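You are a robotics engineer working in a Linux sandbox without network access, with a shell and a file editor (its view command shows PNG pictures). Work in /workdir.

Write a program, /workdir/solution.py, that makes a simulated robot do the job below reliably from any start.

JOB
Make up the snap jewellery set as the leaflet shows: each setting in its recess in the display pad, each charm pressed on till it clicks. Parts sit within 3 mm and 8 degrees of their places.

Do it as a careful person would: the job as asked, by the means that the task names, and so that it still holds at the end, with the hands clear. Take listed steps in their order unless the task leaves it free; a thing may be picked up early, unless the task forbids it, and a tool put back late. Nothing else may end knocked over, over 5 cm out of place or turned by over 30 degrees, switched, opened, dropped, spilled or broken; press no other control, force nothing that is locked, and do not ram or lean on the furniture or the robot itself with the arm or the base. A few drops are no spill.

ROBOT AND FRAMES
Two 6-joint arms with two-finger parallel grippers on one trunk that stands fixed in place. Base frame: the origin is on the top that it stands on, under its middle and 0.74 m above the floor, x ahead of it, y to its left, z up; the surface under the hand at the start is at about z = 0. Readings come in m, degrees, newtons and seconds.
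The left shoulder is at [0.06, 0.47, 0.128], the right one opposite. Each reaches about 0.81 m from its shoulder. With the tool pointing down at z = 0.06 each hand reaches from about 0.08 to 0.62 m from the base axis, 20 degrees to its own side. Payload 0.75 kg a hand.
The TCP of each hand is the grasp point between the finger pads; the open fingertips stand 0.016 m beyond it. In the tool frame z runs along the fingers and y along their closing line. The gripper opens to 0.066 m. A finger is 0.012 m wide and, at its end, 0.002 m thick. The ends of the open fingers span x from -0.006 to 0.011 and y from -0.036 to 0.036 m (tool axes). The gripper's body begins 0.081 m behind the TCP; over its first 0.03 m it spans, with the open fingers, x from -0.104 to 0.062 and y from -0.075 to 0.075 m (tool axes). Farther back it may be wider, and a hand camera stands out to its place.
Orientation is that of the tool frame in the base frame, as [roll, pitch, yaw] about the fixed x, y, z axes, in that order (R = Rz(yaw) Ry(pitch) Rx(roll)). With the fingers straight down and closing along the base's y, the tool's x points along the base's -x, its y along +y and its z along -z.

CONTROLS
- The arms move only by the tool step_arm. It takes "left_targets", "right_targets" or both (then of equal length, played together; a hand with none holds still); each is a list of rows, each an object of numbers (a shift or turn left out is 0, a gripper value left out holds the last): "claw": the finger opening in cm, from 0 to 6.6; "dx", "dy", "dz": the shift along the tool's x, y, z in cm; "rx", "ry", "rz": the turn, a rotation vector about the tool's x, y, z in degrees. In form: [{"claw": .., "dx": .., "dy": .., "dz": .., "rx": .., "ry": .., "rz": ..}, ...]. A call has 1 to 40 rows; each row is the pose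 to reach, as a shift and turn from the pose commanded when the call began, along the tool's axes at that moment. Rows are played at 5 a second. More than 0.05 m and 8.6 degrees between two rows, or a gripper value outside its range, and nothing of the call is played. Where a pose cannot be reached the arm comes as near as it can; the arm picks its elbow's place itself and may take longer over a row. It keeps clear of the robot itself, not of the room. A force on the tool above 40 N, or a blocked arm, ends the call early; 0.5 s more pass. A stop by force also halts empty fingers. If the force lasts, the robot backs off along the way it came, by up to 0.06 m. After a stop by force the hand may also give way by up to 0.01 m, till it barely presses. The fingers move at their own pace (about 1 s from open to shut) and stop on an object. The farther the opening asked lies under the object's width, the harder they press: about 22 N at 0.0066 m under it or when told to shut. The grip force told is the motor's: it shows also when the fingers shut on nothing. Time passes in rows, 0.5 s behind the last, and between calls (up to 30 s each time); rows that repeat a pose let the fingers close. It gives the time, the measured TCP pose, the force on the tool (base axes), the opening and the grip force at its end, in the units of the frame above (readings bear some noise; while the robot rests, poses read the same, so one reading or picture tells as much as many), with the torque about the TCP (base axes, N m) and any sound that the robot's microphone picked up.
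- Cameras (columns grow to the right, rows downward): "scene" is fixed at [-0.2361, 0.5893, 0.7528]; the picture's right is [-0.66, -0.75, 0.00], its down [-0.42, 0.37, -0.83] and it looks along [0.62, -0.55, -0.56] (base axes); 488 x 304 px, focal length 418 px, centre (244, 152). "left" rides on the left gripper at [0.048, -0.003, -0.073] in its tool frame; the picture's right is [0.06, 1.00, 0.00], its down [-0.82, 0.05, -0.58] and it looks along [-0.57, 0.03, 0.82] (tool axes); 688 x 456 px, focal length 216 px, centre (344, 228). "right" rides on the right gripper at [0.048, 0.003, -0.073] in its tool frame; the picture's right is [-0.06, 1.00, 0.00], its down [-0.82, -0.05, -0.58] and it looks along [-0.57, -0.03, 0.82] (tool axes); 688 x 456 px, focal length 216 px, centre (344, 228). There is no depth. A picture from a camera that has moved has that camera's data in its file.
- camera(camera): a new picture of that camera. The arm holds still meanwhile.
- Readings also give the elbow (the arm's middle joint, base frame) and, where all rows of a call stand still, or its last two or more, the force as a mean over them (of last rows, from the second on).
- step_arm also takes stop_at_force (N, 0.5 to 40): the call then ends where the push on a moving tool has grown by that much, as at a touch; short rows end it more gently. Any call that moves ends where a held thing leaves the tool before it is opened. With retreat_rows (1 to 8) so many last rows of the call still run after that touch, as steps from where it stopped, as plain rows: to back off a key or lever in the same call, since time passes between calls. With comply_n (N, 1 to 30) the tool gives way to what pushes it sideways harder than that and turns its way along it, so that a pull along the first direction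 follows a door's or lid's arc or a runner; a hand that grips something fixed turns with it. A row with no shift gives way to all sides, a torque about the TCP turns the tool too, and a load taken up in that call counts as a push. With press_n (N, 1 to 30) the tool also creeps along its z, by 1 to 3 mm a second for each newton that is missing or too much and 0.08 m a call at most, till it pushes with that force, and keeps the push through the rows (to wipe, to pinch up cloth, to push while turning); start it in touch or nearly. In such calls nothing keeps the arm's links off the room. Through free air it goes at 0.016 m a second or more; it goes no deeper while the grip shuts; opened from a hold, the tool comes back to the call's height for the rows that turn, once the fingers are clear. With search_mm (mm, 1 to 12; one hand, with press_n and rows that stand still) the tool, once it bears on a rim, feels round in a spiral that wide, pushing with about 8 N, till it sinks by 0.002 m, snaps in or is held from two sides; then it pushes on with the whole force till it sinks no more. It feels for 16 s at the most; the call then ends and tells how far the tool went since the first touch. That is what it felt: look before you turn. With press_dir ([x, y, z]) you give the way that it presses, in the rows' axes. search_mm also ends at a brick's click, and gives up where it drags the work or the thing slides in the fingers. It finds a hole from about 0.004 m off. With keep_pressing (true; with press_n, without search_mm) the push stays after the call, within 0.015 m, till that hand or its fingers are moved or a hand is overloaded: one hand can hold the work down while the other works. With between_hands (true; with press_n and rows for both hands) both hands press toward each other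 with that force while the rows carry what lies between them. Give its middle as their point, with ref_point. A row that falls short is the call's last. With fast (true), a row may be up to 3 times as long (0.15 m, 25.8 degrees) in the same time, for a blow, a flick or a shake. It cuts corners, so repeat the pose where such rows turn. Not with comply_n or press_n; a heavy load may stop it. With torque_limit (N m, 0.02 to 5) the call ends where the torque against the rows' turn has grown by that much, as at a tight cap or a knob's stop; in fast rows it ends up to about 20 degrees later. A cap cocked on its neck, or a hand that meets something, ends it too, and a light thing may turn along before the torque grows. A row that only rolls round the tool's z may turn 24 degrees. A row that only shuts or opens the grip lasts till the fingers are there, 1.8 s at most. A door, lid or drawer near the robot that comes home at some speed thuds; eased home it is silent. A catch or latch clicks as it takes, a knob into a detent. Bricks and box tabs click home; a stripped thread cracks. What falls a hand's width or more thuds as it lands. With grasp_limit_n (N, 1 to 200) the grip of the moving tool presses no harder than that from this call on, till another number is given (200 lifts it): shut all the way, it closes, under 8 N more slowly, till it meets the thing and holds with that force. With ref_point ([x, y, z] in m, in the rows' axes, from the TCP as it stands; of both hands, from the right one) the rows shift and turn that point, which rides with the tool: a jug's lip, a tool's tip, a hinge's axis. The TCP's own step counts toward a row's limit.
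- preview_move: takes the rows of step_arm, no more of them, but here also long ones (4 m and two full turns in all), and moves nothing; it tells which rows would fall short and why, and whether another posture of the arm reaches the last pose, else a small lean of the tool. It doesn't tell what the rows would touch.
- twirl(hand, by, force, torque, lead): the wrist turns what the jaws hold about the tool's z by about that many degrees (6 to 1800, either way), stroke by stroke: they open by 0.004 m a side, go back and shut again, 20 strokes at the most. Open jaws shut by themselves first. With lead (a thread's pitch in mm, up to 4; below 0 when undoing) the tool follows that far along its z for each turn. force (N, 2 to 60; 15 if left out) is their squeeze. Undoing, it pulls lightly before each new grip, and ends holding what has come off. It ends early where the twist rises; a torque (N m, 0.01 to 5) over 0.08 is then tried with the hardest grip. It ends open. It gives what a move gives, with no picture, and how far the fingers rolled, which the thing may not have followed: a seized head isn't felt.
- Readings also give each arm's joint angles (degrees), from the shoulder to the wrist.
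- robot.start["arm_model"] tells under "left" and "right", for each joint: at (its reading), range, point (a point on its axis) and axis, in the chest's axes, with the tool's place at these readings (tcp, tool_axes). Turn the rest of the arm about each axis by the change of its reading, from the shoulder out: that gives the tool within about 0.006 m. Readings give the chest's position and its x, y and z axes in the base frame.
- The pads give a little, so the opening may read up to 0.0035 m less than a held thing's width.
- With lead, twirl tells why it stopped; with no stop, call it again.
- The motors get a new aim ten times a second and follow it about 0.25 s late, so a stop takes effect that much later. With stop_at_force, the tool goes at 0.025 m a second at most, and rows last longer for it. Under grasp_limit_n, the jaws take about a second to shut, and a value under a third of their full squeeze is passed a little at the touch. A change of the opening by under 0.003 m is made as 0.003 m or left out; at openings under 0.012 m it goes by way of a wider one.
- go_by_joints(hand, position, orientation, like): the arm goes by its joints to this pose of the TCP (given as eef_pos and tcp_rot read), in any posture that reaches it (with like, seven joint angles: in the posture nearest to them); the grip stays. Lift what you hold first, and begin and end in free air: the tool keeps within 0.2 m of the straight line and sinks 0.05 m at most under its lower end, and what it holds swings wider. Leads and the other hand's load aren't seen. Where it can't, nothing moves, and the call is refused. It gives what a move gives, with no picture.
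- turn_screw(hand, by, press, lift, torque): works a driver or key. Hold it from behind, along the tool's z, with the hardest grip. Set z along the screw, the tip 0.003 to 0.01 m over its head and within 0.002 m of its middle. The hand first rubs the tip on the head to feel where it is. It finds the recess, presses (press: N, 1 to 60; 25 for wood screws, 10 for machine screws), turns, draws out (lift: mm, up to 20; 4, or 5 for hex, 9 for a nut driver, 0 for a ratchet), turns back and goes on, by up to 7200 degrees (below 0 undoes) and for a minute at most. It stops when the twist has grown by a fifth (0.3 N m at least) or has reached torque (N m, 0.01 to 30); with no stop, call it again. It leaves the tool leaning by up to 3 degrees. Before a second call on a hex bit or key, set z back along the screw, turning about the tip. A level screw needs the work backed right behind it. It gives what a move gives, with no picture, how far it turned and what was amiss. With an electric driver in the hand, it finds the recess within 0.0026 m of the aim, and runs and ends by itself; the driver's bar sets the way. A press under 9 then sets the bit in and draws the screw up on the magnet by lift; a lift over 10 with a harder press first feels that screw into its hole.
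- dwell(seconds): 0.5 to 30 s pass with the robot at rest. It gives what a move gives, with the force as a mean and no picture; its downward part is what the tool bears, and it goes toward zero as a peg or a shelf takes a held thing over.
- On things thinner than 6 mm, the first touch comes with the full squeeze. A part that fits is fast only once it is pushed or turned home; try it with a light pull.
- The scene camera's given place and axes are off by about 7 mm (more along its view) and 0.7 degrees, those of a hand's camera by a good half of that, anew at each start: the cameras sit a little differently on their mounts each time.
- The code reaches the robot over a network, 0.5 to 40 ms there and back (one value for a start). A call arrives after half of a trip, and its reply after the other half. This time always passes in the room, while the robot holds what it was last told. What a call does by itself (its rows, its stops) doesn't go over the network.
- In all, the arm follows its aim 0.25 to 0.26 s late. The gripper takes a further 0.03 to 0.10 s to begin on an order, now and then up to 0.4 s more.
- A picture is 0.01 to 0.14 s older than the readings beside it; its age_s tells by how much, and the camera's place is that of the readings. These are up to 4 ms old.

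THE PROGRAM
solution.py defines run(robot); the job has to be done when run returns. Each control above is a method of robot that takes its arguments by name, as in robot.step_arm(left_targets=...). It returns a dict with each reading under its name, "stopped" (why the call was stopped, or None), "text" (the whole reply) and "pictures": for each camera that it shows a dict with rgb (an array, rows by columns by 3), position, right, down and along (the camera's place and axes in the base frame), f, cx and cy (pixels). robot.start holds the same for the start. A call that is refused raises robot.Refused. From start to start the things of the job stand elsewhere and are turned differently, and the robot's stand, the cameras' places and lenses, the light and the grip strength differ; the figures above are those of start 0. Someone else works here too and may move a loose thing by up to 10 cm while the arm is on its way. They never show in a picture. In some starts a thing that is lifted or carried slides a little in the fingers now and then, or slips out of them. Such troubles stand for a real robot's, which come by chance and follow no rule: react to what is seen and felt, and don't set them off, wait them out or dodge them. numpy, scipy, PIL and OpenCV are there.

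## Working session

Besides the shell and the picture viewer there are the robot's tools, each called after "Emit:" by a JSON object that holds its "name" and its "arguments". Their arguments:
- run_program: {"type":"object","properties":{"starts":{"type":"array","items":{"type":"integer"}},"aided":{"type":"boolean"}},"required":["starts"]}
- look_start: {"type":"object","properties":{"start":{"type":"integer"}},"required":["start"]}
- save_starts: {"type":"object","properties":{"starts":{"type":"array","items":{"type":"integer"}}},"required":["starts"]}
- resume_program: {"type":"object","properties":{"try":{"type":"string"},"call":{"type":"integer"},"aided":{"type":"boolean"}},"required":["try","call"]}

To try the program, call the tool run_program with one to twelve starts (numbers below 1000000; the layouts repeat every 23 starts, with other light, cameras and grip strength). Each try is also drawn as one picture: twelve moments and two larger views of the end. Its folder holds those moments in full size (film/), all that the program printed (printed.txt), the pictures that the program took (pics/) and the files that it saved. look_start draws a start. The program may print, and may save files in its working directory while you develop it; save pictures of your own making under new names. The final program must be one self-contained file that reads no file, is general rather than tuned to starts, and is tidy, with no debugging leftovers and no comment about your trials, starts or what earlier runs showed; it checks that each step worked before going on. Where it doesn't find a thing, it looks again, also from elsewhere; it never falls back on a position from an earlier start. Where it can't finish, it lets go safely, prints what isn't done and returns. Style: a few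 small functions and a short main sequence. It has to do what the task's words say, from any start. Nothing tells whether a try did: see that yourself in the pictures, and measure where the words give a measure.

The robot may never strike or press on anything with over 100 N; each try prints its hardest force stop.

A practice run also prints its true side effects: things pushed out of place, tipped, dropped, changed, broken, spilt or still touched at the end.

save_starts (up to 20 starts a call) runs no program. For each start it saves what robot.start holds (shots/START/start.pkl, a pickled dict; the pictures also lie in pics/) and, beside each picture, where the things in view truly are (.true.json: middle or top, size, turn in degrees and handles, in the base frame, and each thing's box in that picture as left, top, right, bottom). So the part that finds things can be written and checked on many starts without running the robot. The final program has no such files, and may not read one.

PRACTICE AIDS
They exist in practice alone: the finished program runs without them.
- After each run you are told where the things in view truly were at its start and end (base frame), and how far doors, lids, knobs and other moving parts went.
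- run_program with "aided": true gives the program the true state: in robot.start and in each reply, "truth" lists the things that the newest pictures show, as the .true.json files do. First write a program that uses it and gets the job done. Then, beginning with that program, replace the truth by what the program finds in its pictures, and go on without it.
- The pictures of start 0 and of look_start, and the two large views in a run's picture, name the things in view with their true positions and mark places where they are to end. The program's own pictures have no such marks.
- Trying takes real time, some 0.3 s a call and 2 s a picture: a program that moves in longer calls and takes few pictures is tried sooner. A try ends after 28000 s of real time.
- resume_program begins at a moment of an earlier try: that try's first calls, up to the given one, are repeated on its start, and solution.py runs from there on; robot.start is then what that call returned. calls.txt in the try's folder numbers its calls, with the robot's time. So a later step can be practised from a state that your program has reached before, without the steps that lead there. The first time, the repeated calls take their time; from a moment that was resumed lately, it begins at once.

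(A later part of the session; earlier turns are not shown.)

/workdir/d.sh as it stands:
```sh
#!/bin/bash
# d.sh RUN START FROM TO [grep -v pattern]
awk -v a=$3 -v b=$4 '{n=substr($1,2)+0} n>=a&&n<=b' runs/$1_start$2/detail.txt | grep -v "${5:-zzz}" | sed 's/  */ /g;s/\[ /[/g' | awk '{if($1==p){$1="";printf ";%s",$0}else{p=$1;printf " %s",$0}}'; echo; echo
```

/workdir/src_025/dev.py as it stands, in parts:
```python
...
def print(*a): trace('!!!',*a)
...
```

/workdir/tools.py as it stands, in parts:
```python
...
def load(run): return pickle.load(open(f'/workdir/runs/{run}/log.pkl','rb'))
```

```bash
cd /workdir && ./d.sh 029 17 120 390 "fit\|land\|confirm\|odd" | fold -w 4000 | head -c 9000; cat t81.py
```

```text
 [123] pad 251 0.82 [-0.1 0.4]; seated 0.4 [0.3 0.1 0.3] 0.3; heart right True 7 53 [0.108 0.045 0. ] [130] grip -1.2 [0.7 0.7 -1.7] [133] held [4.5 0. -0.5] [-0. -1.2 0. ]; pad 119 0.71 [-0.6 1. ] [140] above [-0. 0.4 -0. ] roll -95 [141] down [0.1 0.9 3.8] 7.5 [142] wiggled [-0.1 0.1 2.1] 7.2 [143] wiggled [0.1 0.2 2.1] 6.8 [144] wiggled [0.3 0. 2. ] 6.2 [149] pad 97 0.84 [0.4 0.1]; seated 0.9 [-0.3 0.3 2.6] 2.8; !!! heart into its recess: it rests on the rim of its recess [151] leaflet 0.55 [0.547 -0.18 ] 0.7 [157] found heart [0.429 -0.107 0.018] 0.98; found green [0.492 -0.193 0. ] 0.38; heart right False 0 53 [0.429 -0.107 0.018] [169] !!! heart into its recess: stopped in row 2 (right hand): the held thing left the tool; the commanded pose is now the measured one [175] leaflet 0.55 [0.544 -0.18 ] 1.4; !!! pad moved [-0.004 -0.006 -0.001] [181] found heart [0.425 -0.114 0.018] 0.97; found green [0.492 -0.193 0. ] 0.37; heart right False 0 53 [0.425 -0.114 0.018] [195] !!! heart into its recess: the fingers did not close on it [200] leaflet 0.55 [0.544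 -0.177] 0.0; !!! pad moved [-0.004 -0.005 -0.001] [206] found heart [0.419 -0.12 0.018] 0.96; found green [0.492 -0.193 0. ] 0.36 [222] route 60 33 35 [234] found heart [0.421 -0.12 0.018] 0.93; found earring [0.123 -0.072 0. ] 0.86; found earring [0.201 0.021 0. ] 0.79; found pink [0.201 -0.545 0. ] 0.49; found pink [0.518 -0.432 0. ] 0.39; found pink [0.396 -0.42 0. ] 0.32; found white [0.439 -0.558 0. ] 0.32; found blue [0.285 -0.415 0. ] 0.3; found blue [0.153 -0.263 0. ] 0.27; found white [0.186 -0.438 0. ] 0.27; found yellow [0.362 -0.389 0. ] 0.26; found yellow [0.256 -0.299 0. ] 0.25; found green [0.493 -0.192 0. ] 0.24; found green [0.222 -0.045 0. ] 0.17 [262] found heart [0.419 -0.122 0.018] 0.91; found earring [0.119 -0.071 0. ] 0.82; found earring [0.201 0.021 0. ] 0.8; found pink [0.201 -0.545 0. ] 0.49; found pink [0.518 -0.432 0. ] 0.4; found pink [0.396 -0.42 0. ] 0.35; found yellow [0.256 -0.299 0. ] 0.32; found yellow [0.362 -0.389 0. ] 0.31; found blue [0.285 -0.414 0. ] 0.28; found white [0.438 -0.557 0. ] 0.26; found blue [0.153 -0.263 0. ] 0.25; found green [0.493 -0.192 0. ] 0.25; found white [0.186 -0.438 0. ] 0.22; found white [0.5 -0.312 0. ] 0.17; found green [0.222 -0.045 0. ] 0.15; heart right False 0 53 [0.419 -0.122 0.018] [268] !!! heart into its recess: the fingers did not close on it [273] leaflet 0.55 [0.544 -0.177] 0.0; !!! pad moved [-0.006 -0.009 -0.001] [279] found heart [0.414 -0.129 0.018] 0.97; found green [0.492 -0.193 0. ] 0.34; heart right False 0 53 [0.414 -0.129 0.018] [291] grip -1.2 [-0.8 0.4 -0.2] [292] !!! heart into its recess: stopped in row 2 (right hand): the held thing left the tool; the commanded pose is now the measured one [298] leaflet 0.55 [0.544 -0.177] 0.0 [304] found heart [0.419 -0.122 0.018] 0.98; found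 green [0.492 -0.193 0. ] 0.31 [332] found heart [0.421 -0.125 0.018] 0.88; found earring [0.202 0.022 0. ] 0.78; found earring [0.119 -0.071 0. ] 0.78; found pink [0.201 -0.545 0. ] 0.48; found pink [0.518 -0.432 0. ] 0.41; found blue [0.153 -0.263 0. ] 0.33; found yellow [0.257 -0.299 0. ] 0.32; found pink [0.396 -0.42 0. ] 0.31; found white [0.186 -0.438 0. ] 0.25; found green [0.493 -0.192 0. ] 0.24; found yellow [0.36 -0.39 0. ] 0.23; found blue [0.285 -0.415 0. ] 0.22; found green [0.223 -0.047 0. ] 0.21; found white [0.439 -0.559 0. ] 0.2 [360] found heart [0.42 -0.122 0.018] 0.9; found earring [0.119 -0.071 0. ] 0.78; found earring [0.201 0.021 0. ] 0.74; found pink [0.201 -0.545 0. ] 0.48; found pink [0.518 -0.432 0. ] 0.4; found pink [0.396 -0.42 0. ] 0.32; found yellow [0.257 -0.299 0. ] 0.3; found blue [0.153 -0.263 0. ] 0.3; found white [0.186 -0.438 0. ] 0.26; found yellow [0.362 -0.389 0. ] 0.25; found green [0.492 -0.192 0. ] 0.24; found blue [0.285 -0.415 0. ] 0.24; found white [0.438 -0.557 0. ] 0.23; found green [0.223 -0.047 0. ] 0.19; heart right False 0 53 [0.42 -0.122 0.018] [366] !!! he
art into its recess: the fingers did not close on it [371] leaflet 0.54 [0.544 -0.177] 0.7 [377] found heart [0.413 -0.13 0.018] 0.98; found green [0.492 -0.193 0. ] 0.33; heart right False 0 53 [0.413 -0.13 0.018] [384] grip -1.2 [0.3 0.4 -0.9] [385] !!! heart into its recess: stopped in row 5 (right hand): the held thing left the tool; the commanded pose is now the measured one; !!! Giving up: 7 attempts were in vain [387] !!! Not done: heart into its recess; earring into its recess; earring into its recess; pink charm on the slide; white charm on the slide; blue charm on the slide; pink charm on the slide; pink charm on the pendant; white charm on the pendant; green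 charm on the pendant; blue charm on the heart; green charm on the heart; white charm on the heart; yellow charm on the earring; yellow charm on the earring

from dev import *
import sys
for a in sys.argv[1:]:
    run,name,lo,hi=a.split(':'); L=[l for l in load(run) if l[0]!='note']; o=a+' '
    for c in range(int(lo),int(hi)+1):
        r=L[c][2]; R=Rotation.from_euler('xyz',r['right_tcp_rot'],True).as_matrix() if 'right_tcp_rot' in r else None
        for t in r.get('truth',[]):
            if t['name'].startswith(name) and 'right_eef_pos' in r and norm(np.subtract(t['centre'],r['right_eef_pos']))<0.15: o+=f"[{c}] z{t['centre'][2]*1000:.0f} t{t['tilt']} lean{np.arccos(-R[2,2])/DEG:.0f} w{r['right_grip_width']*1000:.0f} F{r['right_contact_force'][2]:.0f}; "
    print(o); del L
```

```bash
cd /workdir && for s in 21 6 8 16 17; do echo "== $s"; grep -n -B22 "rests on the rim" runs/029_start$s/detail.txt | grep -v "fit\|land" | sed 's/^[0-9]*[-:]//;s/  */ /g;s/\[ /[/g' | tr '\n' ';' | cut -c1-1800; echo; done
```

```text
== 21
[136] wiggled [0.3 0. 1.2] 3.1;[138] wiggled [-0.2 -0.6 0.9] 9.5;[143] pad 264 0.8 [-0.1 -0.3];[143] seated 0.7 [-0.7 -0.1 0.8] 0.8;[143] heart right True 7 53 [0.388 -0.006 0. ];[153] grip -1.3 [2.9 0.6 0.4];[156] held [0.7 0.1 -1.8] [0. 0. -0.];[156] pad 127 0.7 [0.1 -0.9];[159] above [0. -0.5 0. ] roll -99;[160] down [0.2 0.1 1.9] 3.6;[161] wiggled [0.8 0.6 1.9] 3.4;[163] wiggled [1. 1.2 1.9] 9.6;[164] wiggled [0.5 0.3 2.1] 6.2;[169] pad 102 0.82 [0.5 0.4];[169] seated 1.2 [-1.1 -0.1 2.9] 3.5;[169] !!! heart into its recess: it rests on the rim of its recess;-;[243] wiggled [0.8 0.2 0.6] 4.3;[248] pad 132 0.85 [0.9 0.2];[248] seated 1.1 [0.7 -0. 0.2] 0.4;[248] earring right True 14 26 [0.314 0.061 0. ];[259] grip -1.5 [-1.7 -0.2 -2.2];[262] held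 [0.2 0. -0.2] [0. 0.4 -0. ];[262] pad 77 0.63 [-1.5 -0.5];[263] above [-0.1 -0.1 0. ] roll -168;[264] down [0.6 -0. 2.6] 7.8;[265] wiggled [-0. 1. 2.9] 6.9;[266] wiggled [0.3 2.5 2.8] 8.5;[267] wiggled [0.7 2. 2.8] 11.7;[272] pad 204 0.94 [0.7 0.4];[272] seated 1.0 [-0.3 0.4 2.1] 2.2;[272] !!! earring into its recess: it rests on the rim of its recess;

== 6
[136] pad 269 0.83 [0. -0.2];[136] seated 0.7 [-0.4 -0.6 0.1] 0.4;[136] heart right True 7 53 [0.341 0.041 0. ];[149] grip -1.1 [-6.2 -0.6 -2.6];[152] held [-0.1 -0. 0.3] [-0. -0.4 -0. ];[152] pad 156 0.74 [0.3 -0.3];[156] above [0.2 -0.1 0. ] roll 81;[157] down [0.5 0.1 2.8] 5.7;[158] wiggled [0.5 1. 1.5] 4.3;[159] wiggled [-0.4 1. 1.4] 5.7;[160] wiggled [-0.5 0.1 1.2] 4.7;[165] pad 117 0.82 [-2.4 -3.1];[165] seated 2.2 [1.2 1. 2.5] 4.2;[165] !!! heart into its recess: it rests on the rim of its recess;

== 8
[145] held [0.3 0. -0.5] [-0. 1.1 -0. ];[145] pad 113 0.83 [-0.2 0.8];[152] above [0.3 0. -0. ] roll -120;[153] down [0.8 -0. 0.2] 2.6;[154] wiggled [0.9 0.2 0. ] 4.1;[159] pad 105 0.75 [0.6 -0.1];[159] seated 0.7 [-0.4 -0.5 0.2] 0.2;[159] earring right True 14 26 [0.078 -0.048 0. ];[166] grip -1.6 [1. -0.1 1.2];[169] held [0.4 0. -0.9] [0. 0.7 0. ];[169] pad 40 0.47 [-0.8 -0.3];[178] above [-0.1 1.1 -0. ] roll -110;[179] down [-0.1 0.9 1.2] 11.1;[180] wiggled [0.2 1.1 1.1] 13.7;[185] pad 164 0.83 [-0.2 0.4];[185] seated 3.4 [0.6 -0.1 2.8] 4.0;[185] !!! earring into its recess: it rests on the rim of its recess;

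== 16
[49] found blue [0.228 -0.126 0. ] 0.42;[49] found green [0.36 -0.48 0. ] 0.4;[49] found white [0.298 -0.331 0. ] 0.39;[49] found pink [0.525 -0.098 0. ] 0.36;[49] found white [0.258 -0.187 0. ] 0.2;[49] slide right True 14 28 [0.513 -0.013 0. ];[58] grip -1.3 [-5.1 -0.2 -2.7];[61] held [0.4 0. -0.6] [0. -0. -0.];[61] pad 270 0.95 [0. 0.1];[66] above [-0.4 -0.1 0. ] roll 136;[67] down [-0.2 0.1 2.9] 6.6;[68] wiggled [0.6 0.1 2.8] 6.0;[69] wiggled [1.1 -1.4 2.9] 4.7;[70] wiggled [1.4 -1.3 2.8] 9.8;[75] pad 222 0.91 [0.1 -0.3];[75] seated 3.6 [1.3 -3.2 1.7] 3.2;[75] !!! slide into its recess: it rests on the rim of its recess;

== 17
[116] above [0.2 -0.2 0. ] roll 49;[117] down [-0.3 -0.4 0.5] 6.5;[118] wiggled [0.3 0.3 0.3] 4.1;[123] pad 251 0.82 [-0.1 0.4];[123] seated 0.4 [0.3 0.1 0.3] 0.3;[123] heart right True 7 53 [0.108 0.045 0. ];[130] grip -1.2 [0.7 0.7 -1.7];[133] held [4.5 0. -0.5] [-0. -1.2 0. ];[133] pad 119 0.71 [-0.6 1. ];[140] above [-0. 0.4 -0. ] roll -95;[141] down [0.1 0.9 3.8] 7.5;[142] wiggled [-0.1 0.1 2.1] 7.2;[143] wiggled [0.1 0.2 2.1] 6.8;[144] wiggled [0.3 0. 2. ] 6.2;[149] pad 97 0.84 [0.4 0.1];[149] seated 0.9 [-0.3 0.3 2.6] 2.8;[149] !!! heart into its recess: it rests on the rim of its recess;
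```

```bash
cd /workdir && cat dev.py | head -60; cat look.py; cat > t90.py <<'EOF'
from dev import *
import sys
for a in sys.argv[1:]:
    run,name,lo,hi=a.split(':'); L=[l for l in load(run) if l[0]!='note']; print(a)
    for c in range(int(lo),int(hi)+1):
        r=L[c][2]
        if 'right_tcp_rot' not in r: 
            print(c,L[c][0]); continue
        R=Rotation.from_euler('xyz',r['right_tcp_rot'],True).as_matrix()
        o=f"[{c}] {L[c][0][:4]} p{np.round(np.array(r['right_eef_pos'])*1000,1)} w{r['right_grip_width']*1000:.1f} F{np.round(r['right_contact_force'])} {r.get('heard') or ''} "
        for t in r.get('truth',[]):
            if any(t['name'].startswith(n) for n in name.split(',')): o+=f" {t['name'][:5]} {np.round(np.array(t['centre'])*1000,1)} y{t.get('turn')} t{t.get('tilt')}"
        print(o)
    del L
EOF
timeout 200 python t90.py 029_start17:heart,display,jewel:138:170
```

```text
from tools import *
from core import *
import core,time
class Fake: pass
_vi=View.__init__
def _vi2(s,arm,p): s.rgb=np.float32(p['rgb']); _vi(s,arm,p)
View.__init__=_vi2
def replay(run,side='right'):
    """calibrated views of a logged survey run"""
    L=load(run); r=Fake(); r.start=L[0][2]; A=Arm(r,side)
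    A.errors,pad=[l[2] for l in L if l[1]=='calib'][0]
    V=[];truth={}
    for i,(n,k,x) in enumerate(L):
        if n!='note':
            for t in x.get('truth',[]): truth[(t['name'],tuple(t['centre']))]=t
        if n=='camera':
            A.q,A.width=L[i+1][2]; v=View(A,x['pictures'][side]); v.tag=L[i+1][1]; V.append(v)
    W=pad@inverse(flat(*true_pad(truth.values(),pad),FELT,0))
    return A,pad,V,list(truth.values()),W
def mosaic(V,grid):
    s=0;ws=1e-9
    for v in V:
        d=grid-v.pose[:3,3]; w=v.sees(grid)*(-d[...,2]/norm(d))**6/norm(d)**2
        s=s+w[...,None]*sample(v.rgb,v.project(grid)); ws=ws+w
    return (s/ws[...,None]).astype(np.uint8)

def true_pad(T,pad):
    off={'display pad':(0,0),'moulding base plate':(0,.562),'mould box leaflet':(.264,.562),'jewellery leaflet':(.264,0)}
    for k,o in off.items():
        for t in T:
            if t['name']==k:
                if abs(t['yaw']+90)>0.5: print('YAW',t)
                return np.array(t['centre'][:2])-o
    g=np.round((pad[:2,3]-(.375,-.188))/.05)*.05+(.375,-.188); print('guessed pad',g); return g
def part_pose(t,W):
    off,back={'hair':(0,45),'long':(90,30),'heart':(-90,13.5),'drop':(90,6.5)}.get(t['name'].split()[0],(0,0))
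    return W@flat(*t['centre'][:2],t['centre'][2]-0.006 if t['centre'][2]>0.0065 else 0,(t['yaw']+off)*DEG)@flat(-back*MM,0)
KIND={'hair slide':'slide','long pendant':'pendant','heart brooch':'heart','drop earring':'earring'}
def patch(v,P,lo,hi,step,z,im=None):
    return sample(v.rgb if im is None else im,v.project(apply(P,table_grid(lo,hi,step,z))))
def replay005(run):
    import json
    L=load(run); r=Fake(); r.start=L[0][2]; A=Arm(r,'right'); V=[]; model=pad_model(LEAFLET); S=[]; pad=flat(.375,-.188,FELT)
    for i,l in enumerate(L[1:]):
        A.read(l[2]); p=l[3]['pictures']['right']; A.q=A.unchain(camera_pose(p)@inverse(A.mount),A.q); v=View(A,p); v.tag='x'; V.append(v)
        if i==0 or 7<=i<28:
            P,n,sh=find_pad(v,model,pad) if i==0 else refine([v],model,pad,[0.03]*3+[0.1]*3,(14,9,6,4,2))
            if sh>.7: S.append((v,v.edges(model,P,2))); fit_errors(A,S,pad)
    for v in V: v.place()
    return A,pad,V[7:],json.load(open(f'shots/{run[9:]}/pics/000_scene.true.json'))['things'],np.eye(4)
def views(run):
    """all views of a logged run (3-tuple notes), with the truth shown in each"""
    L=load(run); r=Fake(); r.start=L[0][2]; V=[]; call=0
    for i,(n,k,x) in enumerate(L):
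        if n not in('note','start'): call+=1
        if n=='camera':
            A=Arm(r,k['camera']); A.q,A.width,A.errors=L[i+1][2]; v=View(A,x['pictures'][k['camera']]); v.tag=L[i+1][1]; v.truth=x.get('truth',[]); v.call=call; V.append(v)
    pad=[l[2] for l in L if l[1]=='calib'][0][1]
    T=[t for v in V for t in v.truth]
    W=pad@inverse(flat(*true_pad(T,pad),FELT,0)) if T else None
# look.py RUN:call,call ... [crop]  -> v/a.png
from dev import *
import sys
ims=[];lab=[]
for a in sys.argv[1:]:
    run,calls=a.split(':'); L=[l for l in load(run) if l[0]!='note']
    for c in calls.split(','):
        i=int(c)
        while L[i][0]!='camera': i-=1
        p=L[i][2]['pictures'][L[i][1]['camera']]['rgb']; ims.append(np.asarray(p)[20:330,164:524]); lab.append(f"{run[9:]}:{i} {L[i][1]['camera']}")
    del L
mont(ims,4,'a',0.9,labels=lab)
029_start17:heart,display,jewel:138:170
[138] step p[407.4 -99.2  41. ] w52.1 F[-1.  0. -0.]   heart [ 412. -116.   28.] yNone t0 displ [ 375. -188.    9.] yNone t0
[139] step p[408.2 -99.4  41.1] w52.1 F[ 1.  0. -0.]   heart [ 412. -117.   28.] yNone t1 displ [ 375. -188.    9.] yNone t0
[140] step p[408.4 -98.5  41.2] w52.1 F[ 1.  2. -1.]   heart [ 413. -116.   28.] yNone t1 displ [ 375. -188.    9.] yNone t0
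[141] step p[407.8 -98.8  35.9] w52.1 F[-1. -1.  8.]   heart [ 412. -116.   23.] yNone t1 displ [ 375. -188.    9.] yNone t0
[142] step p[407.7 -99.6  34.1] w52.1 F[-2. -2.  7.]   heart [ 412. -117.   22.] yNone t1 displ [ 375. -188.    9.] yNone t0
[143] step p[407.9 -99.6  34.1] w52.1 F[-3. -6.  7.]   heart [ 412. -117.   22.] yNone t1 displ [ 375. -188.    9.] yNone t0
[144] step p[408.1 -99.7  34.1] w52.1 F[-2. -1.  6.]   heart [ 412. -117.   22.] yNone t1 displ [ 376. -187.    9.] yNone t0
[145] step p[408.1 -99.7  34.2] w52.1 F[1. 2. 2.]   heart [ 412. -117.   22.] yNone t1 displ [ 376. -187.    9.] yNone t0
[146] step p[ 407.8 -100.5   34.7] w61.0 F[1. 1. 2.]   heart [ 412. -117.   21.] yNone t0 displ [ 376. -187.    9.] yNone t0
[147] step p[401.7 -96.5  93.6] w61.0 F[ 1.  1. -1.]   heart [ 412. -117.   21.] yNone t0 displ [ 376. -187.    9.] yNone t0
[148] step p[431.  -88.5  97.3] w65.9 F[-3. -3. -1.]   heart [ 412. -117.   21.] yNone t0 displ [ 376. -187.    9.] yNone t0
149 camera
[150] step p[ 394.6 -157.7  214. ] w65.9 F[1. 2. 0.]   heart [ 412. -117.   21.] yNone t0 displ [ 376. -187.    9.] yNone t0
151 camera
[152] step p[390.9 -89.5 188.4] w65.9 F[-3. -3. -1.]   heart [ 412. -117.   21.] yNone t0
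153 camera
[154] step p[464.2 -76.1 173.1] w65.9 F[-4. -3. -1.]   heart [ 412. -117.   21.] yNone t0 jewel [ 639. -188.  133.] yNone t0
155 camera
[156] step p[ 457.5 -130.6  182.2] w65.9 F[ 2.  1. -0.]   heart [ 412. -117.   21.] yNone t0 displ [ 376. -187.    9.] yNone t0
157 camera
[158] step p[ 418.7 -110.9   90.2] w65.9 F[ 4.  3. -1.]   heart [ 412. -117.   21.] yNone t0 displ [ 376. -187.    9.] yNone t0
159 camera
[160] step p[ 418.4 -105.3   52.8] w65.9 F[-0.  0.  1.]   heart [ 412. -117.   21.] yNone t0
[161] step p[ 419.  -107.1   52.2] w65.9 F[-1. -1. -2.]   heart [ 412. -117.   21.] yNone t0
[162] step p[ 420.4 -105.6   52.7] w65.9 F[0. 1. 0.]   heart [ 412. -117.   21.] yNone t0
[163] step p[ 418.6 -107.3   38.9] w65.9 F[ 0. -0.  0.]   heart [ 412. -117.   21.] yNone t0
[164] step p[ 419.  -106.4   44.1] w65.9 F[ 2.  1. -2.]   heart [ 412. -117.   21.] yNone t0
[165] step p[ 417.3 -108.2   35.5] w65.9 F[-1. -1.  0.]   heart [ 412. -117.   21.] yNone t0
[166] step p[ 418.2 -107.3   43.2] w65.9 F[ 1.  2. -1.]   heart [ 412. -117.   21.] yNone t0
[167] step p[ 417.5 -108.2   37.1] w65.9 F[-2. -3.  0.]   heart [ 412. -117.   21.] yNone t0
[168] step p[ 416.9 -108.7   37.2] w65.9 F[-1. -2. -1.]   heart [ 412. -117.   21.] yNone t0
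[169] step p[ 419.4 -104.5   40.5] w4.1 F[ 0.  1. -0.]   heart [ 407. -124.   21.] yNone t0
[170] step p[ 419.4 -104.5   40.5] w4.1 F[ 1. -0. -0.]   heart [ 407. -124.   21.] yNone t0
```

```bash
cd /workdir && cat t72.py; timeout 500 python t72.py $(cd runs; ls -d 029_*) 2>&1 | cut -c1-600
```

```text
from dev import *
import sys
# per run: changes of the settings' true state over the calls
for run in sys.argv[1:]:
    L=[l for l in load(run) if l[0]!='note']; last={}; o=run[4:]+': '
    for c,l in enumerate(L):
        for t in l[2].get('truth',[]):
            if t['name'] in ('hair slide','long pendant','heart brooch'):
                st=(np.round(t['centre'],3).tolist(),t['tilt'],t['yaw']); k=t['name'][:4]
                if t['centre'][2]<0.035 and (k not in last or norm(np.subtract(st[0],last[k][0]))>0.012 or abs(st[1]-last[k][1])>10):
                    if k in last: o+=f"[{c}] {k} {st[0]} t{st[1]} y{st[2]:.0f}; "
                    last[k]=st
    print(o); del L
start1: [62] hair [0.428, -0.226, 0.03] t2 y-90; [87] long [0.353, -0.189, 0.029] t1 y-90; [106] hear [0.413, -0.117, 0.03] t1 y-90; 
start10: [78] hair [0.238, 0.025, 0.021] t2 y-94; [79] hair [0.237, 0.028, 0.006] t0 y-93; [95] hair [0.429, -0.226, 0.03] t1 y-90; [107] long [0.452, -0.012, 0.006] t0 y167; [128] long [0.353, -0.188, 0.03] t1 y-90; [149] hear [0.413, -0.116, 0.03] t1 y-90; 
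start11: [62] hair [0.378, -0.275, 0.03] t1 y-90; [82] long [0.304, -0.239, 0.03] t1 y-90; [105] hear [0.362, -0.166, 0.03] t1 y-90; 
start16: [62] hair [0.428, -0.226, 0.029] t1 y-90; [111] hair [0.356, -0.368, 0.021] t1 y-151; [112] hair [0.35, -0.37, 0.006] t0 y-151; [126] hair [0.423, -0.227, 0.029] t1 y-90; [149] long [0.35, -0.19, 0.029] t1 y-90; [175] hear [0.409, -0.119, 0.03] t1 y-91; 
start17: [64] hair [0.299, 0.012, 0.022] t2 y-86; [65] hair [0.298, 0.008, 0.006] t0 y-86; [85] hair [0.429, -0.226, 0.029] t1 y-90; [115] long [0.355, -0.188, 0.029] t1 y-90; [134] hear [0.411, -0.115, 0.028] t0 y-92; [169] long [0.349, -0.196, 0.021] t0 y-90; [169] hear [0.407, -0.124, 0.021] t0 y-90; [195] hair [0.419, -0.236, 0.021] t0 y-89; [268] long [0.339, -0.21, 0.021] t0 y-90; [268] hear [0.397, -0.138, 0.021] t0 y-90; [366] hair [0.412, -0.247, 0.021] t0 y-89; 
start18: [76] hair [0.18, 0.048, 0.023] t2 y15; [77] hair [0.179, 0.051, 0.006] t0 y15; [92] hair [0.427, -0.227, 0.03] t1 y-90; [114] long [0.353, -0.188, 0.029] t1 y-90; [136] hear [0.412, -0.116, 0.029] t1 y-90; 
start19: [80] hair [0.277, 0.012, 0.02] t2 y81; [81] hair [0.276, 0.015, 0.006] t0 y81; [99] hair [0.428, -0.226, 0.03] t0 y-90; [124] long [0.352, -0.188, 0.029] t1 y-90; [149] hear [0.41, -0.117, 0.029] t1 y-90; 
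start21: [77] hair [0.216, 0.025, 0.022] t2 y-87; [78] hair [0.214, 0.029, 0.006] t0 y-87; [95] hair [0.428, -0.227, 0.031] t1 y-90; [115] long [0.238, 0.029, 0.023] t2 y-36; [116] long [0.236, 0.033, 0.006] t0 y-36; [133] long [0.354, -0.188, 0.029] t1 y-90; [157] hear [0.411, -0.118, 0.026] t1 y-91; [195] hear [0.359, -0.028, 0.017] t2 y59; [210] hear [0.364, -0.029, 0.006] t0 y59; [215] hear [0.412, -0.116, 0.028] t1 y-90; 
start22: [72] hair [0.425, -0.225, 0.03] t1 y-90; [98] long [0.351, -0.189, 0.029] t1 y-89; [118] hear [0.412, -0.117, 0.028] t1 y-90; 
start5: [69] hair [0.257, 0.012, 0.022] t2 y-102; [70] hair [0.255, 0.009, 0.006] t0 y-102; [84] hair [0.428, -0.226, 0.03] t1 y-90; [122] long [0.354, -0.188, 0.03] t1 y-90; [142] hear [0.413, -0.118, 0.03] t0 y-90; 
start6: [78] hair [0.199, 0.045, 0.023] t2 y-65; [79] hair [0.198, 0.049, 0.006] t0 y-65; [98] hair [0.426, -0.225, 0.03] t1 y-90; [125] long [0.35, -0.19, 0.027] t0 y-90; [153] hear [0.41, -0.117, 0.029] t1 y-90; [184] hear [0.363, -0.029, 0.021] t2 y59; [185] hear [0.361, -0.032, 0.006] t1 y59; [205] hear [0.407, -0.12, 0.028] t1 y-89; 
start8: [72] hair [0.213, -0.024, 0.021] t1 y-125; [73] hair [0.212, -0.021, 0.006] t0 y-125; [88] hair [0.328, -0.275, 0.03] t1 y-90; [107] long [0.253, -0.238, 0.03] t1 y-90; [127] hear [0.312, -0.166, 0.03] t1 y-90; 
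```

```bash
cd /workdir && cat t74.py tools.py | head -70; ls all | head -50; du -sh runs all; df -h /workdir | tail -1; ls runs/*/log.pkl | sed 's/runs.//;s/_start.*//' | sort | uniq -c | tr '\n' ' '
```

```text
from dev import *
import sys
# all views of a run, PNG packed, with tags -> all_RUN.pkl
for run in sys.argv[1:]:
    L=load(run); r=Fake(); r.start=L[0][2]; call=0; out=[]
    pad=[l[2] for l in L if l[1]=='calib'][0][1]
    T=[t for l in L if l[0]=='camera' for t in l[2].get('truth',[])]
    if not T: print(run,'no truth'); continue
    W=pad@inverse(flat(*true_pad(T,pad),FELT,0))
    for i,(n,k,x) in enumerate(L):
        if n not in('note','start'): call+=1
        if n=='camera' and L[i+1][1] not in ('calibrate','find_bench'):
            A=Arm(r,k['camera']); A.q,A.width,A.errors=L[i+1][2]; p=x['pictures'][k['camera']]; v=View(A,p)
            out.append(dict(run=run,call=call,tag=L[i+1][1],q=v.q,width=v.width,side=k['camera'],tcp=v.tcp,pose=v.pose,f=v.f,centre=v.centre,rgb=cv2.imencode('.png',np.asarray(p['rgb']))[1],truth=x.get('truth',[]),W=W,pad=pad))
    pickle.dump(out,open(f'all/{run}.pkl','wb')); print(run,len(out),end='; '); del L
import pickle,cv2,numpy as np
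np.set_printoptions(precision=4,suppress=True,linewidth=200)
def mont(ims,cols,name,scale=1.0,flip=False,labels=None):
    ims=[np.ascontiguousarray(i[::-1,::-1]) if flip else i.copy() for i in ims]
    ims=[cv2.cvtColor(i,cv2.COLOR_GRAY2RGB) if i.ndim==2 else i for i in ims]
    if scale!=1: ims=[cv2.resize(i,None,fx=scale,fy=scale,interpolation=cv2.INTER_AREA if scale<1 else cv2.INTER_CUBIC) for i in ims]
    h=max(i.shape[0] for i in ims); w=max(i.shape[1] for i in ims)
    ims=[cv2.copyMakeBorder(i,0,h-i.shape[0],0,w-i.shape[1],cv2.BORDER_CONSTANT) for i in ims]
    if labels is not None:
        for i,l in zip(ims,labels): cv2.putText(i,str(l),(3,14),0,0.45,(255,0,0),1,cv2.LINE_AA)
    while len(ims)%cols: ims.append(np.zeros_like(ims[0]))
    m=np.vstack([np.hstack(ims[i:i+cols]) for i in range(0,len(ims),cols)])
    cv2.imwrite(f'/workdir/v/{name}.png',m[...,::-1])
def load(run): return pickle.load(open(f'/workdir/runs/{run}/log.pkl','rb'))
022_start16.pkl
022_start17.pkl
022_start18.pkl
022_start19.pkl
022_start20.pkl
022_start21.pkl
022_start22.pkl
022_start26.pkl
022_start33.pkl
025_start12.pkl
025_start14.pkl
025_start17.pkl
025_start21.pkl
025_start3.pkl
025_start4.pkl
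025_start9.pkl
15G	runs
779M	all
/dev/vda        252G   18G   64G  22% /
      1 004       4 005       2 007       3 008       1 009       1 010       3 011       6 012       3 013       4 014       6 015      12 016       1 017       1 018       5 019       8 020       3 021       9 022       1 023       1 024       7 025       6 026       6 027       5 028      12 029 
```

```bash
cd /workdir && timeout 500 python t90.py 029_start21:heart,display:156:168 029_start21:drop,display:262:271 029_start6:heart,display:155:164 029_start8:drop,display:177:184 029_start16:hair,display:65:74 | sed 's/yNone //g;s/  */ /g;s/\[ /[/g;s/ step//' | cut -c1-170; python - <<'EOF'
import json
print(json.load(open('/workdir/shots/0/pics/000_scene.true.json'))['things'][0])
EOF
```

```text
029_start21:heart,display:156:168
156 camera
[157] p[412.2 -111.5 39.6] w52.0 F[-0. 1. 0.] heart [411. -118. 26.] t1 displ [375. -188. 9.] t0
[158] p[411.8 -112.5 38.6] w52.0 F[-1. -1. 0.] heart [410. -119. 25.] t0 displ [375. -188. 9.] t0
[159] p[412.6 -112. 38.6] w52.0 F[-1. -2. 0.] heart [411. -119. 25.] t1 displ [375. -188. 9.] t0
[160] p[412.4 -111.8 34.5] w52.0 F[-1. -1. 4.] heart [411. -118. 21.] t0 displ [375. -188. 9.] t0
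[161] p[413. -111.3 34.5] w52.0 F[-1. 0. 3.] heart [411. -118. 21.] t0 displ [375. -188. 9.] t0
[162] p[413. -111.4 34.6] w52.0 F[-2. -2. 5.] heart [411. -118. 21.] t0 displ [375. -188. 9.] t0
[163] p[413.2 -110.7 34.5] w52.0 F[-1. 1. 10.] heart [412. -117. 21.] t0 displ [375. -188. 9.] t0
[164] p[412.7 -111.6 34.7] w52.0 F[-0. -0. 6.] heart [411. -118. 21.] t0 displ [375. -188. 9.] t0
[165] p[412.8 -111.4 34.7] w52.0 F[1. 1. -0.] heart [411. -118. 21.] t1 displ [375. -188. 9.] t0
[166] p[413.6 -110.8 34.5] w62.1 F[2. 2. 1.] heart [411. -118. 21.] t0 displ [375. -188. 9.] t0
[167] p[407. -107.5 93.5] w62.1 F[-1. -1. -1.] heart [411. -118. 21.] t0 displ [375. -188. 9.] t0
[168] p[432.3 -97.6 96.5] w65.9 F[-2. -2. 0.] heart [411. -118. 21.] t0 displ [375. -188. 9.] t0
029_start21:drop,display:262:271
262 camera
[263] p[332. -253.5 43.3] w24.5 F[-0. 0. 0.] drop [336. -252. 31.] t1 drop [335. -128. 21.] t0 displ [375. -188. 9.] t0
[264] p[331.3 -254.4 36.4] w24.5 F[-2. -2. 8.] drop [335. -253. 24.] t0 drop [335. -128. 21.] t0 displ [375. -188. 9.] t0
[265] p[330.7 -253.4 36.7] w24.5 F[-1. -0. 7.] drop [335. -252. 24.] t0 drop [335. -128. 21.] t0 displ [375. -188. 9.] t0
[266] p[331. -251.9 36.6] w24.5 F[-1. 0. 8.] drop [335. -251. 24.] t0 drop [335. -128. 21.] t0 displ [375. -188. 9.] t0
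[267] p[331.4 -252.4 36.6] w24.5 F[-1. 1. 12.] drop [335. -251. 24.] t1 drop [335. -128. 21.] t0 displ [375. -188. 9.] t0
[268] p[331.4 -252.4 36.6] w24.5 F[-0. -1. 2.] drop [335. -251. 24.] t1 drop [335. -128. 21.] t0 displ [375. -188. 9.] t0
[269] p[332.9 -253.2 36.7] w34.4 F[1. -0. 3.] drop [335. -252. 21.] t0 drop [335. -128. 21.] t0 displ [375. -188. 9.] t0
[270] p[347.6 -249. 93.4] w34.6 F[-0. 1. -2.] drop [335. -252. 21.] t0 drop [335. -128. 21.] t0 displ [375. -188. 9.] t0
[271] p[360. -237.2 90.4] w65.9 F[2. 2. -1.] drop [335. -252. 21.] t0 drop [335. -128. 21.] t0 displ [375. -188. 9.] t0
029_start6:heart,display:155:164
[155] p[414. -112.1 42. ] w51.8 F[-0. -2. -1.] heart [412. -118. 29.] t1
[156] p[414.7 -112.5 42.1] w51.8 F[0. 0. -1.] heart [413. -118. 29.] t1
[157] p[414.4 -112.9 37. ] w51.8 F[-1. -2. 6.] heart [412. -118. 24.] t1
[158] p[414.4 -112. 35.7] w51.8 F[1. -0. 4.] heart [412. -117. 23.] t4
[159] p[413.5 -112. 35.6] w51.8 F[-2. -1. 6.] heart [411. -117. 23.] t4
[160] p[413.4 -112.9 35.4] w51.8 F[-2. -3. 5.] heart [411. -118. 23.] t4
[161] p[413.7 -112.7 35.4] w51.8 F[2. 3. 2.] heart [412. -118. 23.] t4
[162] p[414.6 -111. 35.9] w61.1 F[3. 5. 0.] heart [410. -119. 23.] t4
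[163] p[407.1 -109.6 93.8] w61.8 F[1. -0. -1.] heart [410. -120. 23.] t4
[164] p[431.9 -97. 99.8] w65.9 F[-2. -2. 0.] heart [410. -120. 23.] t4
029_start8:drop,display:177:184
[177] p[220.9 -300.7 43.4] w24.2 F[-1. 0. -0.] drop [237. -301. 29.] t1 drop [235. -178. 21.] t0 displ [275. -238. 9.] t0
[178] p[221.3 -300.2 43.5] w24.2 F[-1. -0. -0.] drop [237. -300. 29.] t1 drop [235. -178. 21.] t0 displ [275. -238. 9.] t0
[179] p[220. -302.3 35.9] w24.3 F[-4. -3. 11.] drop [236. -302. 23.] t7 drop [235. -178. 21.] t0 displ [275. -238. 9.] t0
[180] p[220.3 -302.1 35.8] w24.3 F[-4. -5. 14.] drop [236. -302. 23.] t6 drop [235. -178. 21.] t0 displ [275. -238. 9.] t0
[181] p[220.3 -302.1 36. ] w24.3 F[-0. 0. 2.] drop [236. -302. 23.] t6 drop [235. -178. 21.] t0 displ [275. -238. 9.] t0
[182] p[220.3 -301.4 36.1] w34.3 F[0. 2. -1.] drop [236. -302. 23.] t7 drop [235. -178. 21.] t0 displ [275. -238. 9.] t0
[183] p[206.7 -301. 93.8] w34.3 F[-0. 0. -2.] drop [236. -302. 23.] t7 drop [235. -178. 21.] t0 displ [275. -238. 9.] t0
[184] p[253.7 -282.2 93.5] w66.0 F[-2. -1. -0.] drop [236. -302. 23.] t7 drop [235. -178. 21.] t0 displ [275. -238. 9.] t0
029_start16:hair,display:65:74
[65] p[426.4 -165.7 42.9] w26.6 F[-0. -0. -0.] hair [429. -226. 29.] t1 displ [375. -188. 9.] t0
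[66] p[425.2 -166.1 43.2] w26.6 F[1. -0. -0.] hair [427. -226. 30.] t1 displ [375. -188. 9.] t0
[67] p[424.6 -166.7 37. ] w26.6 F[-2. -1. 7.] hair [427. -227. 24.] t1 displ [375. -188. 9.] t0
[68] p[425.4 -166.7 36.9] w26.6 F[-2. -1. 6.] hair [427. -227. 24.] t1 displ [375. -188. 9.] t0
[69] p[426. -168.2 36.9] w26.6 F[-1. -1. 5.] hair [428. -229. 24.] t1 displ [375. -188. 9.] t0
[70] p[426.2 -168.1 36.9] w26.6 F[-0. -0. 10.] hair [428. -229. 24.] t1 displ [375. -188. 9.] t0
[71] p[426.2 -168.3 37.1] w26.6 F[0. 2. 2.] hair [428. -229. 24.] t1 displ [375. -188. 9.] t0
[72] p[425.9 -167.9 37.1] w35.6 F[1. 1. 1.] hair [428. -229. 23.] t6 displ [375. -188. 9.] t0
[73] p[425.8 -154.5 94.3] w35.6 F[0. 0. -2.] hair [428. -229. 23.] t6 displ [375. -188. 9.] t0
[74] p[449.9 -196.6 94.4] w65.8 F[3. 1. -1.] hair [428. -229. 23.] t6 displ [375. -188. 9.] t0
{'name': 'hair slide', 'centre': [0.479, 0.023, 0.006], 'size': [0.118, 0.028, 0.012], 'yaw': -94.0, 'tilt': 0, 'foot_top_z': [0.0, 0.012], 'box': [208, 181, 243, 200]}
```

```bash
cd /workdir && ./d.sh 029 21 330 420 "fit\|confirm\|odd" | head -c 3500;  ./d.sh 029 1 215 260 "fit\|confirm\|odd" | head -c 2500; ./d.sh 029 16 75 125 "fit\|confirm\|odd" | head -c 2500; cat exp_first.py; timeout 300 python t90.py 029_start1:pink:222:234 | sed 's/yNone //g;s/  */ /g;s/\[ /[/g;s/ step//' | cut -c1-170
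```

```text
 [330] = 44.5 15.5 False [331] = 43.2 16.6 True; end [-0.3 0.2 -0.6] 16.6 True [334] white right True 0 18 [0.495 -0.156 0. ] [339] land 0.0 -1.2 -0.2 [342] grip -1.4 [-0.1 -0. -1.5] [345] held [-0. 0.1 0. ] [0. -0. 0.]; pad 101 0.86 [-0.9 0. ] [349] above [0.4 0.1 -0. ] roll -42 [350] down [0.6 -0.3 1.3] 6.7 [351] = 42.7 9.4 False [352] = 42.5 14.3 False [353] = 41.5 13.1 True; end [1.1 0.2 -0.2] 13.1 True [356] blue right True 0 18 [0.303 -0.418 0. ] [361] land 0.0 -1.2 -0.1 [364] grip -1.4 [0.2 -0.2 -1.5] [367] held [0.4 0.1 0. ] [0. -0. 0.]; pad 66 0.65 [0.2 -0.1] [372] above [0. 0.3 -0. ] roll -60 [373] down [0.6 0.2 1.5] 6.2 [374] = 43.0 11.2 False [375] = 42.8 13.3 False [376] = 41.8 15.8 True; end [0.8 0.4 0.1] 15.8 True [379] pink right True 14 18 [0.155 -0.396 0. ] [381] !!! pink charm on the slide: the place is out of reach [383] leaflet 0.57 [0.539 -0.195] 1.4 [389] found pink [0.155 -0.395 0. ] 0.52; found yellow [0.181 -0.286 0. ] 0.49; found green [0.153 -0.349 0. ] 0.37; found white [0.125 -0.305 0. ] 0.29; pink right False 30 18 [0.155 -0.395 0. ] [394] land 0.0 0.0 3.3 [397] grip -1.2 [-1.8 0.3 0.7] [400] held [-1.5 -0.3 0.8] [0. -0. -0.] [405] pink right True 0 18 [0.278 -0.352 0. ] [412] land 0.0 1.6 0.2 [414] land 1.0 -0.9 0.4 [417] grip -1.2 [-0.2 -0.1 -1. ] [420] held [0.4 0.3 -0. ] [-0. -0. 0.]; pad 110 0.72 [-0.2 0.1]

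 [215] above [-0.1 -0.4 -0. ] roll -52 [216] down [-0.4 -0.7 0.6] 4.1 [217] = 43.9 8.2 False [218] = 43.7 11.8 False [219] = 42.6 15.7 True; end [0.1 -0.3 -0.8] 15.7 True [222] pink right True 0 18 [0.561 -0.449 0. ] [226] land 0.0 -1.3 0.7 [228] land -0.8 2.0 0.9 [230] land 0.4 -1.4 0.0 [232] !!! pink charm on the slide: the fingers did not close on it [237] leaflet 0.54 [0.54 -0.194] 0.7 [243] found pink [0.499 -0.49 0. ] 0.55; found white [0.505 -0.433 0. ] 0.4; pink right True 0 18 [0.499 -0.49 0. ] [247] land 0.0 -0.4 0.8 [250] grip -1.0 [-1. -0.2 -0.3] [253] held [0.5 0.2 -0. ] [-0. 0. 0.]; pad 119 0.79 [1. 0.] [255] above [-0.1 0.4 0. ] roll -41 [256] down [-0.3 0.2 0.5] 3.1 [257] = 43.1 7.7 False [258] = 42.9 12.4 False [259] = 42.0 15.1 True; end [-0. 0.7 -0.8] 15.1 True

 [75] pad 222 0.91 [0.1 -0.3]; seated 3.6 [1.3 -3.2 1.7] 3.2; !!! slide into its recess: it rests on the rim of its recess [77] leaflet 0.54 [0.558 -0.171] 0.0 [83] found slide [0.446 -0.168 0.018] 0.91; found pink [0.526 -0.098 0. ] 0.39; slide right False 0 27 [0.446 -0.168 0.018] [87] land 0.0 0.8 1.6 [89] !!! slide into its recess: the fingers did not close on it [94] leaflet 0.52 [0.558 -0.174] 1.4 [100] found slide [0.444 -0.171 0.018] 0.92; found pink [0.525 -0.098 0. ] 0.37; slide right False 0 27 [0.444 -0.171 0.018] [104] land 0.0 -0.6 0.4 [107] grip -1.4 [1.2 -0. -0.2] [110] held [-0. -0. 0.1] [-0. -0.1 0. ] [115] slide right True 0 27 [0.409 -0.332 0. ] [119] land 0.0 0.7 1.0 [122] grip -1.4 [-0.2 -0.3 0.9] [125] held [-0. -0. 0.] [0. 0. 0.]; pad 204 0.87 [-2.4 0.2]



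_carry_out=carry_out
def carry_out(arms,bench,step):
    if len(bench.done)>=1: raise Mishap('STOP')
    _carry_out(arms,bench,step)
def describe(step): return step.kind[0]
029_start1:pink:222:234
[222] p[427.9 -230.9 72.1] w25.8 F[1. -0. -1.] pink [427. -182. 29.] t0
[223] p[558.1 -447.4 77.8] w65.9 F[-4. -0. 0.] pink [427. -182. 29.] t0
224 camera
[225] p[562.3 -446.8 35. ] w29.8 F[1. 1. 1.] pink [427. -182. 29.] t0 pink [248. -508. 6.] t0 pink [497. -486. 6.] t0
[226] p[558.6 -446.9 18. ] w29.8 F[-2. -0. 1.] pink [427. -182. 29.] t0 pink [248. -508. 6.] t0 pink [497. -486. 6.] t0
[227] p[559.8 -447.1 25.8] w29.8 F[3. -0. -1.] pink [427. -182. 29.] t0 pink [248. -508. 6.] t0 pink [497. -486. 6.] t0
[228] p[560.3 -446.7 21.3] w29.8 F[0. -1. 1.] pink [427. -182. 29.] t0 pink [248. -508. 6.] t0 pink [497. -486. 6.] t0
[229] p[560.7 -446.5 24.7] w29.8 F[1. 0. -2.] pink [427. -182. 29.] t0 pink [248. -508. 6.] t0 pink [497. -486. 6.] t0
[230] p[559.6 -445.9 17.9] w29.8 F[-1. -0. 0.] pink [427. -182. 29.] t0 pink [248. -508. 6.] t0 pink [497. -486. 6.] t0
[231] p[559.3 -445.5 18. ] w29.8 F[-1. 0. -0.] pink [427. -182. 29.] t0 pink [248. -508. 6.] t0 pink [497. -486. 6.] t0
[232] p[559.7 -445.6 18. ] w0.0 F[0. -1. -1.] pink [427. -182. 29.] t0 pink [248. -508. 6.] t0 pink [497. -486. 6.] t0
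[233] p[559.7 -445.6 18. ] w0.0 F[0. -0. 1.] pink [427. -182. 29.] t0 pink [248. -508. 6.] t0 pink [497. -486. 6.] t0
[234] p[559.9 -444.6 18. ] w8.0 F[-2. 0. 0.] pink [427. -182. 29.] t0 pink [248. -508. 6.] t0 pink [497. -486. 6.] t0
```

```bash
cd /workdir && timeout 200 python look.py 029_start1:224 029_start17:149 029_start21:169,272
```

```text
(no output)
```

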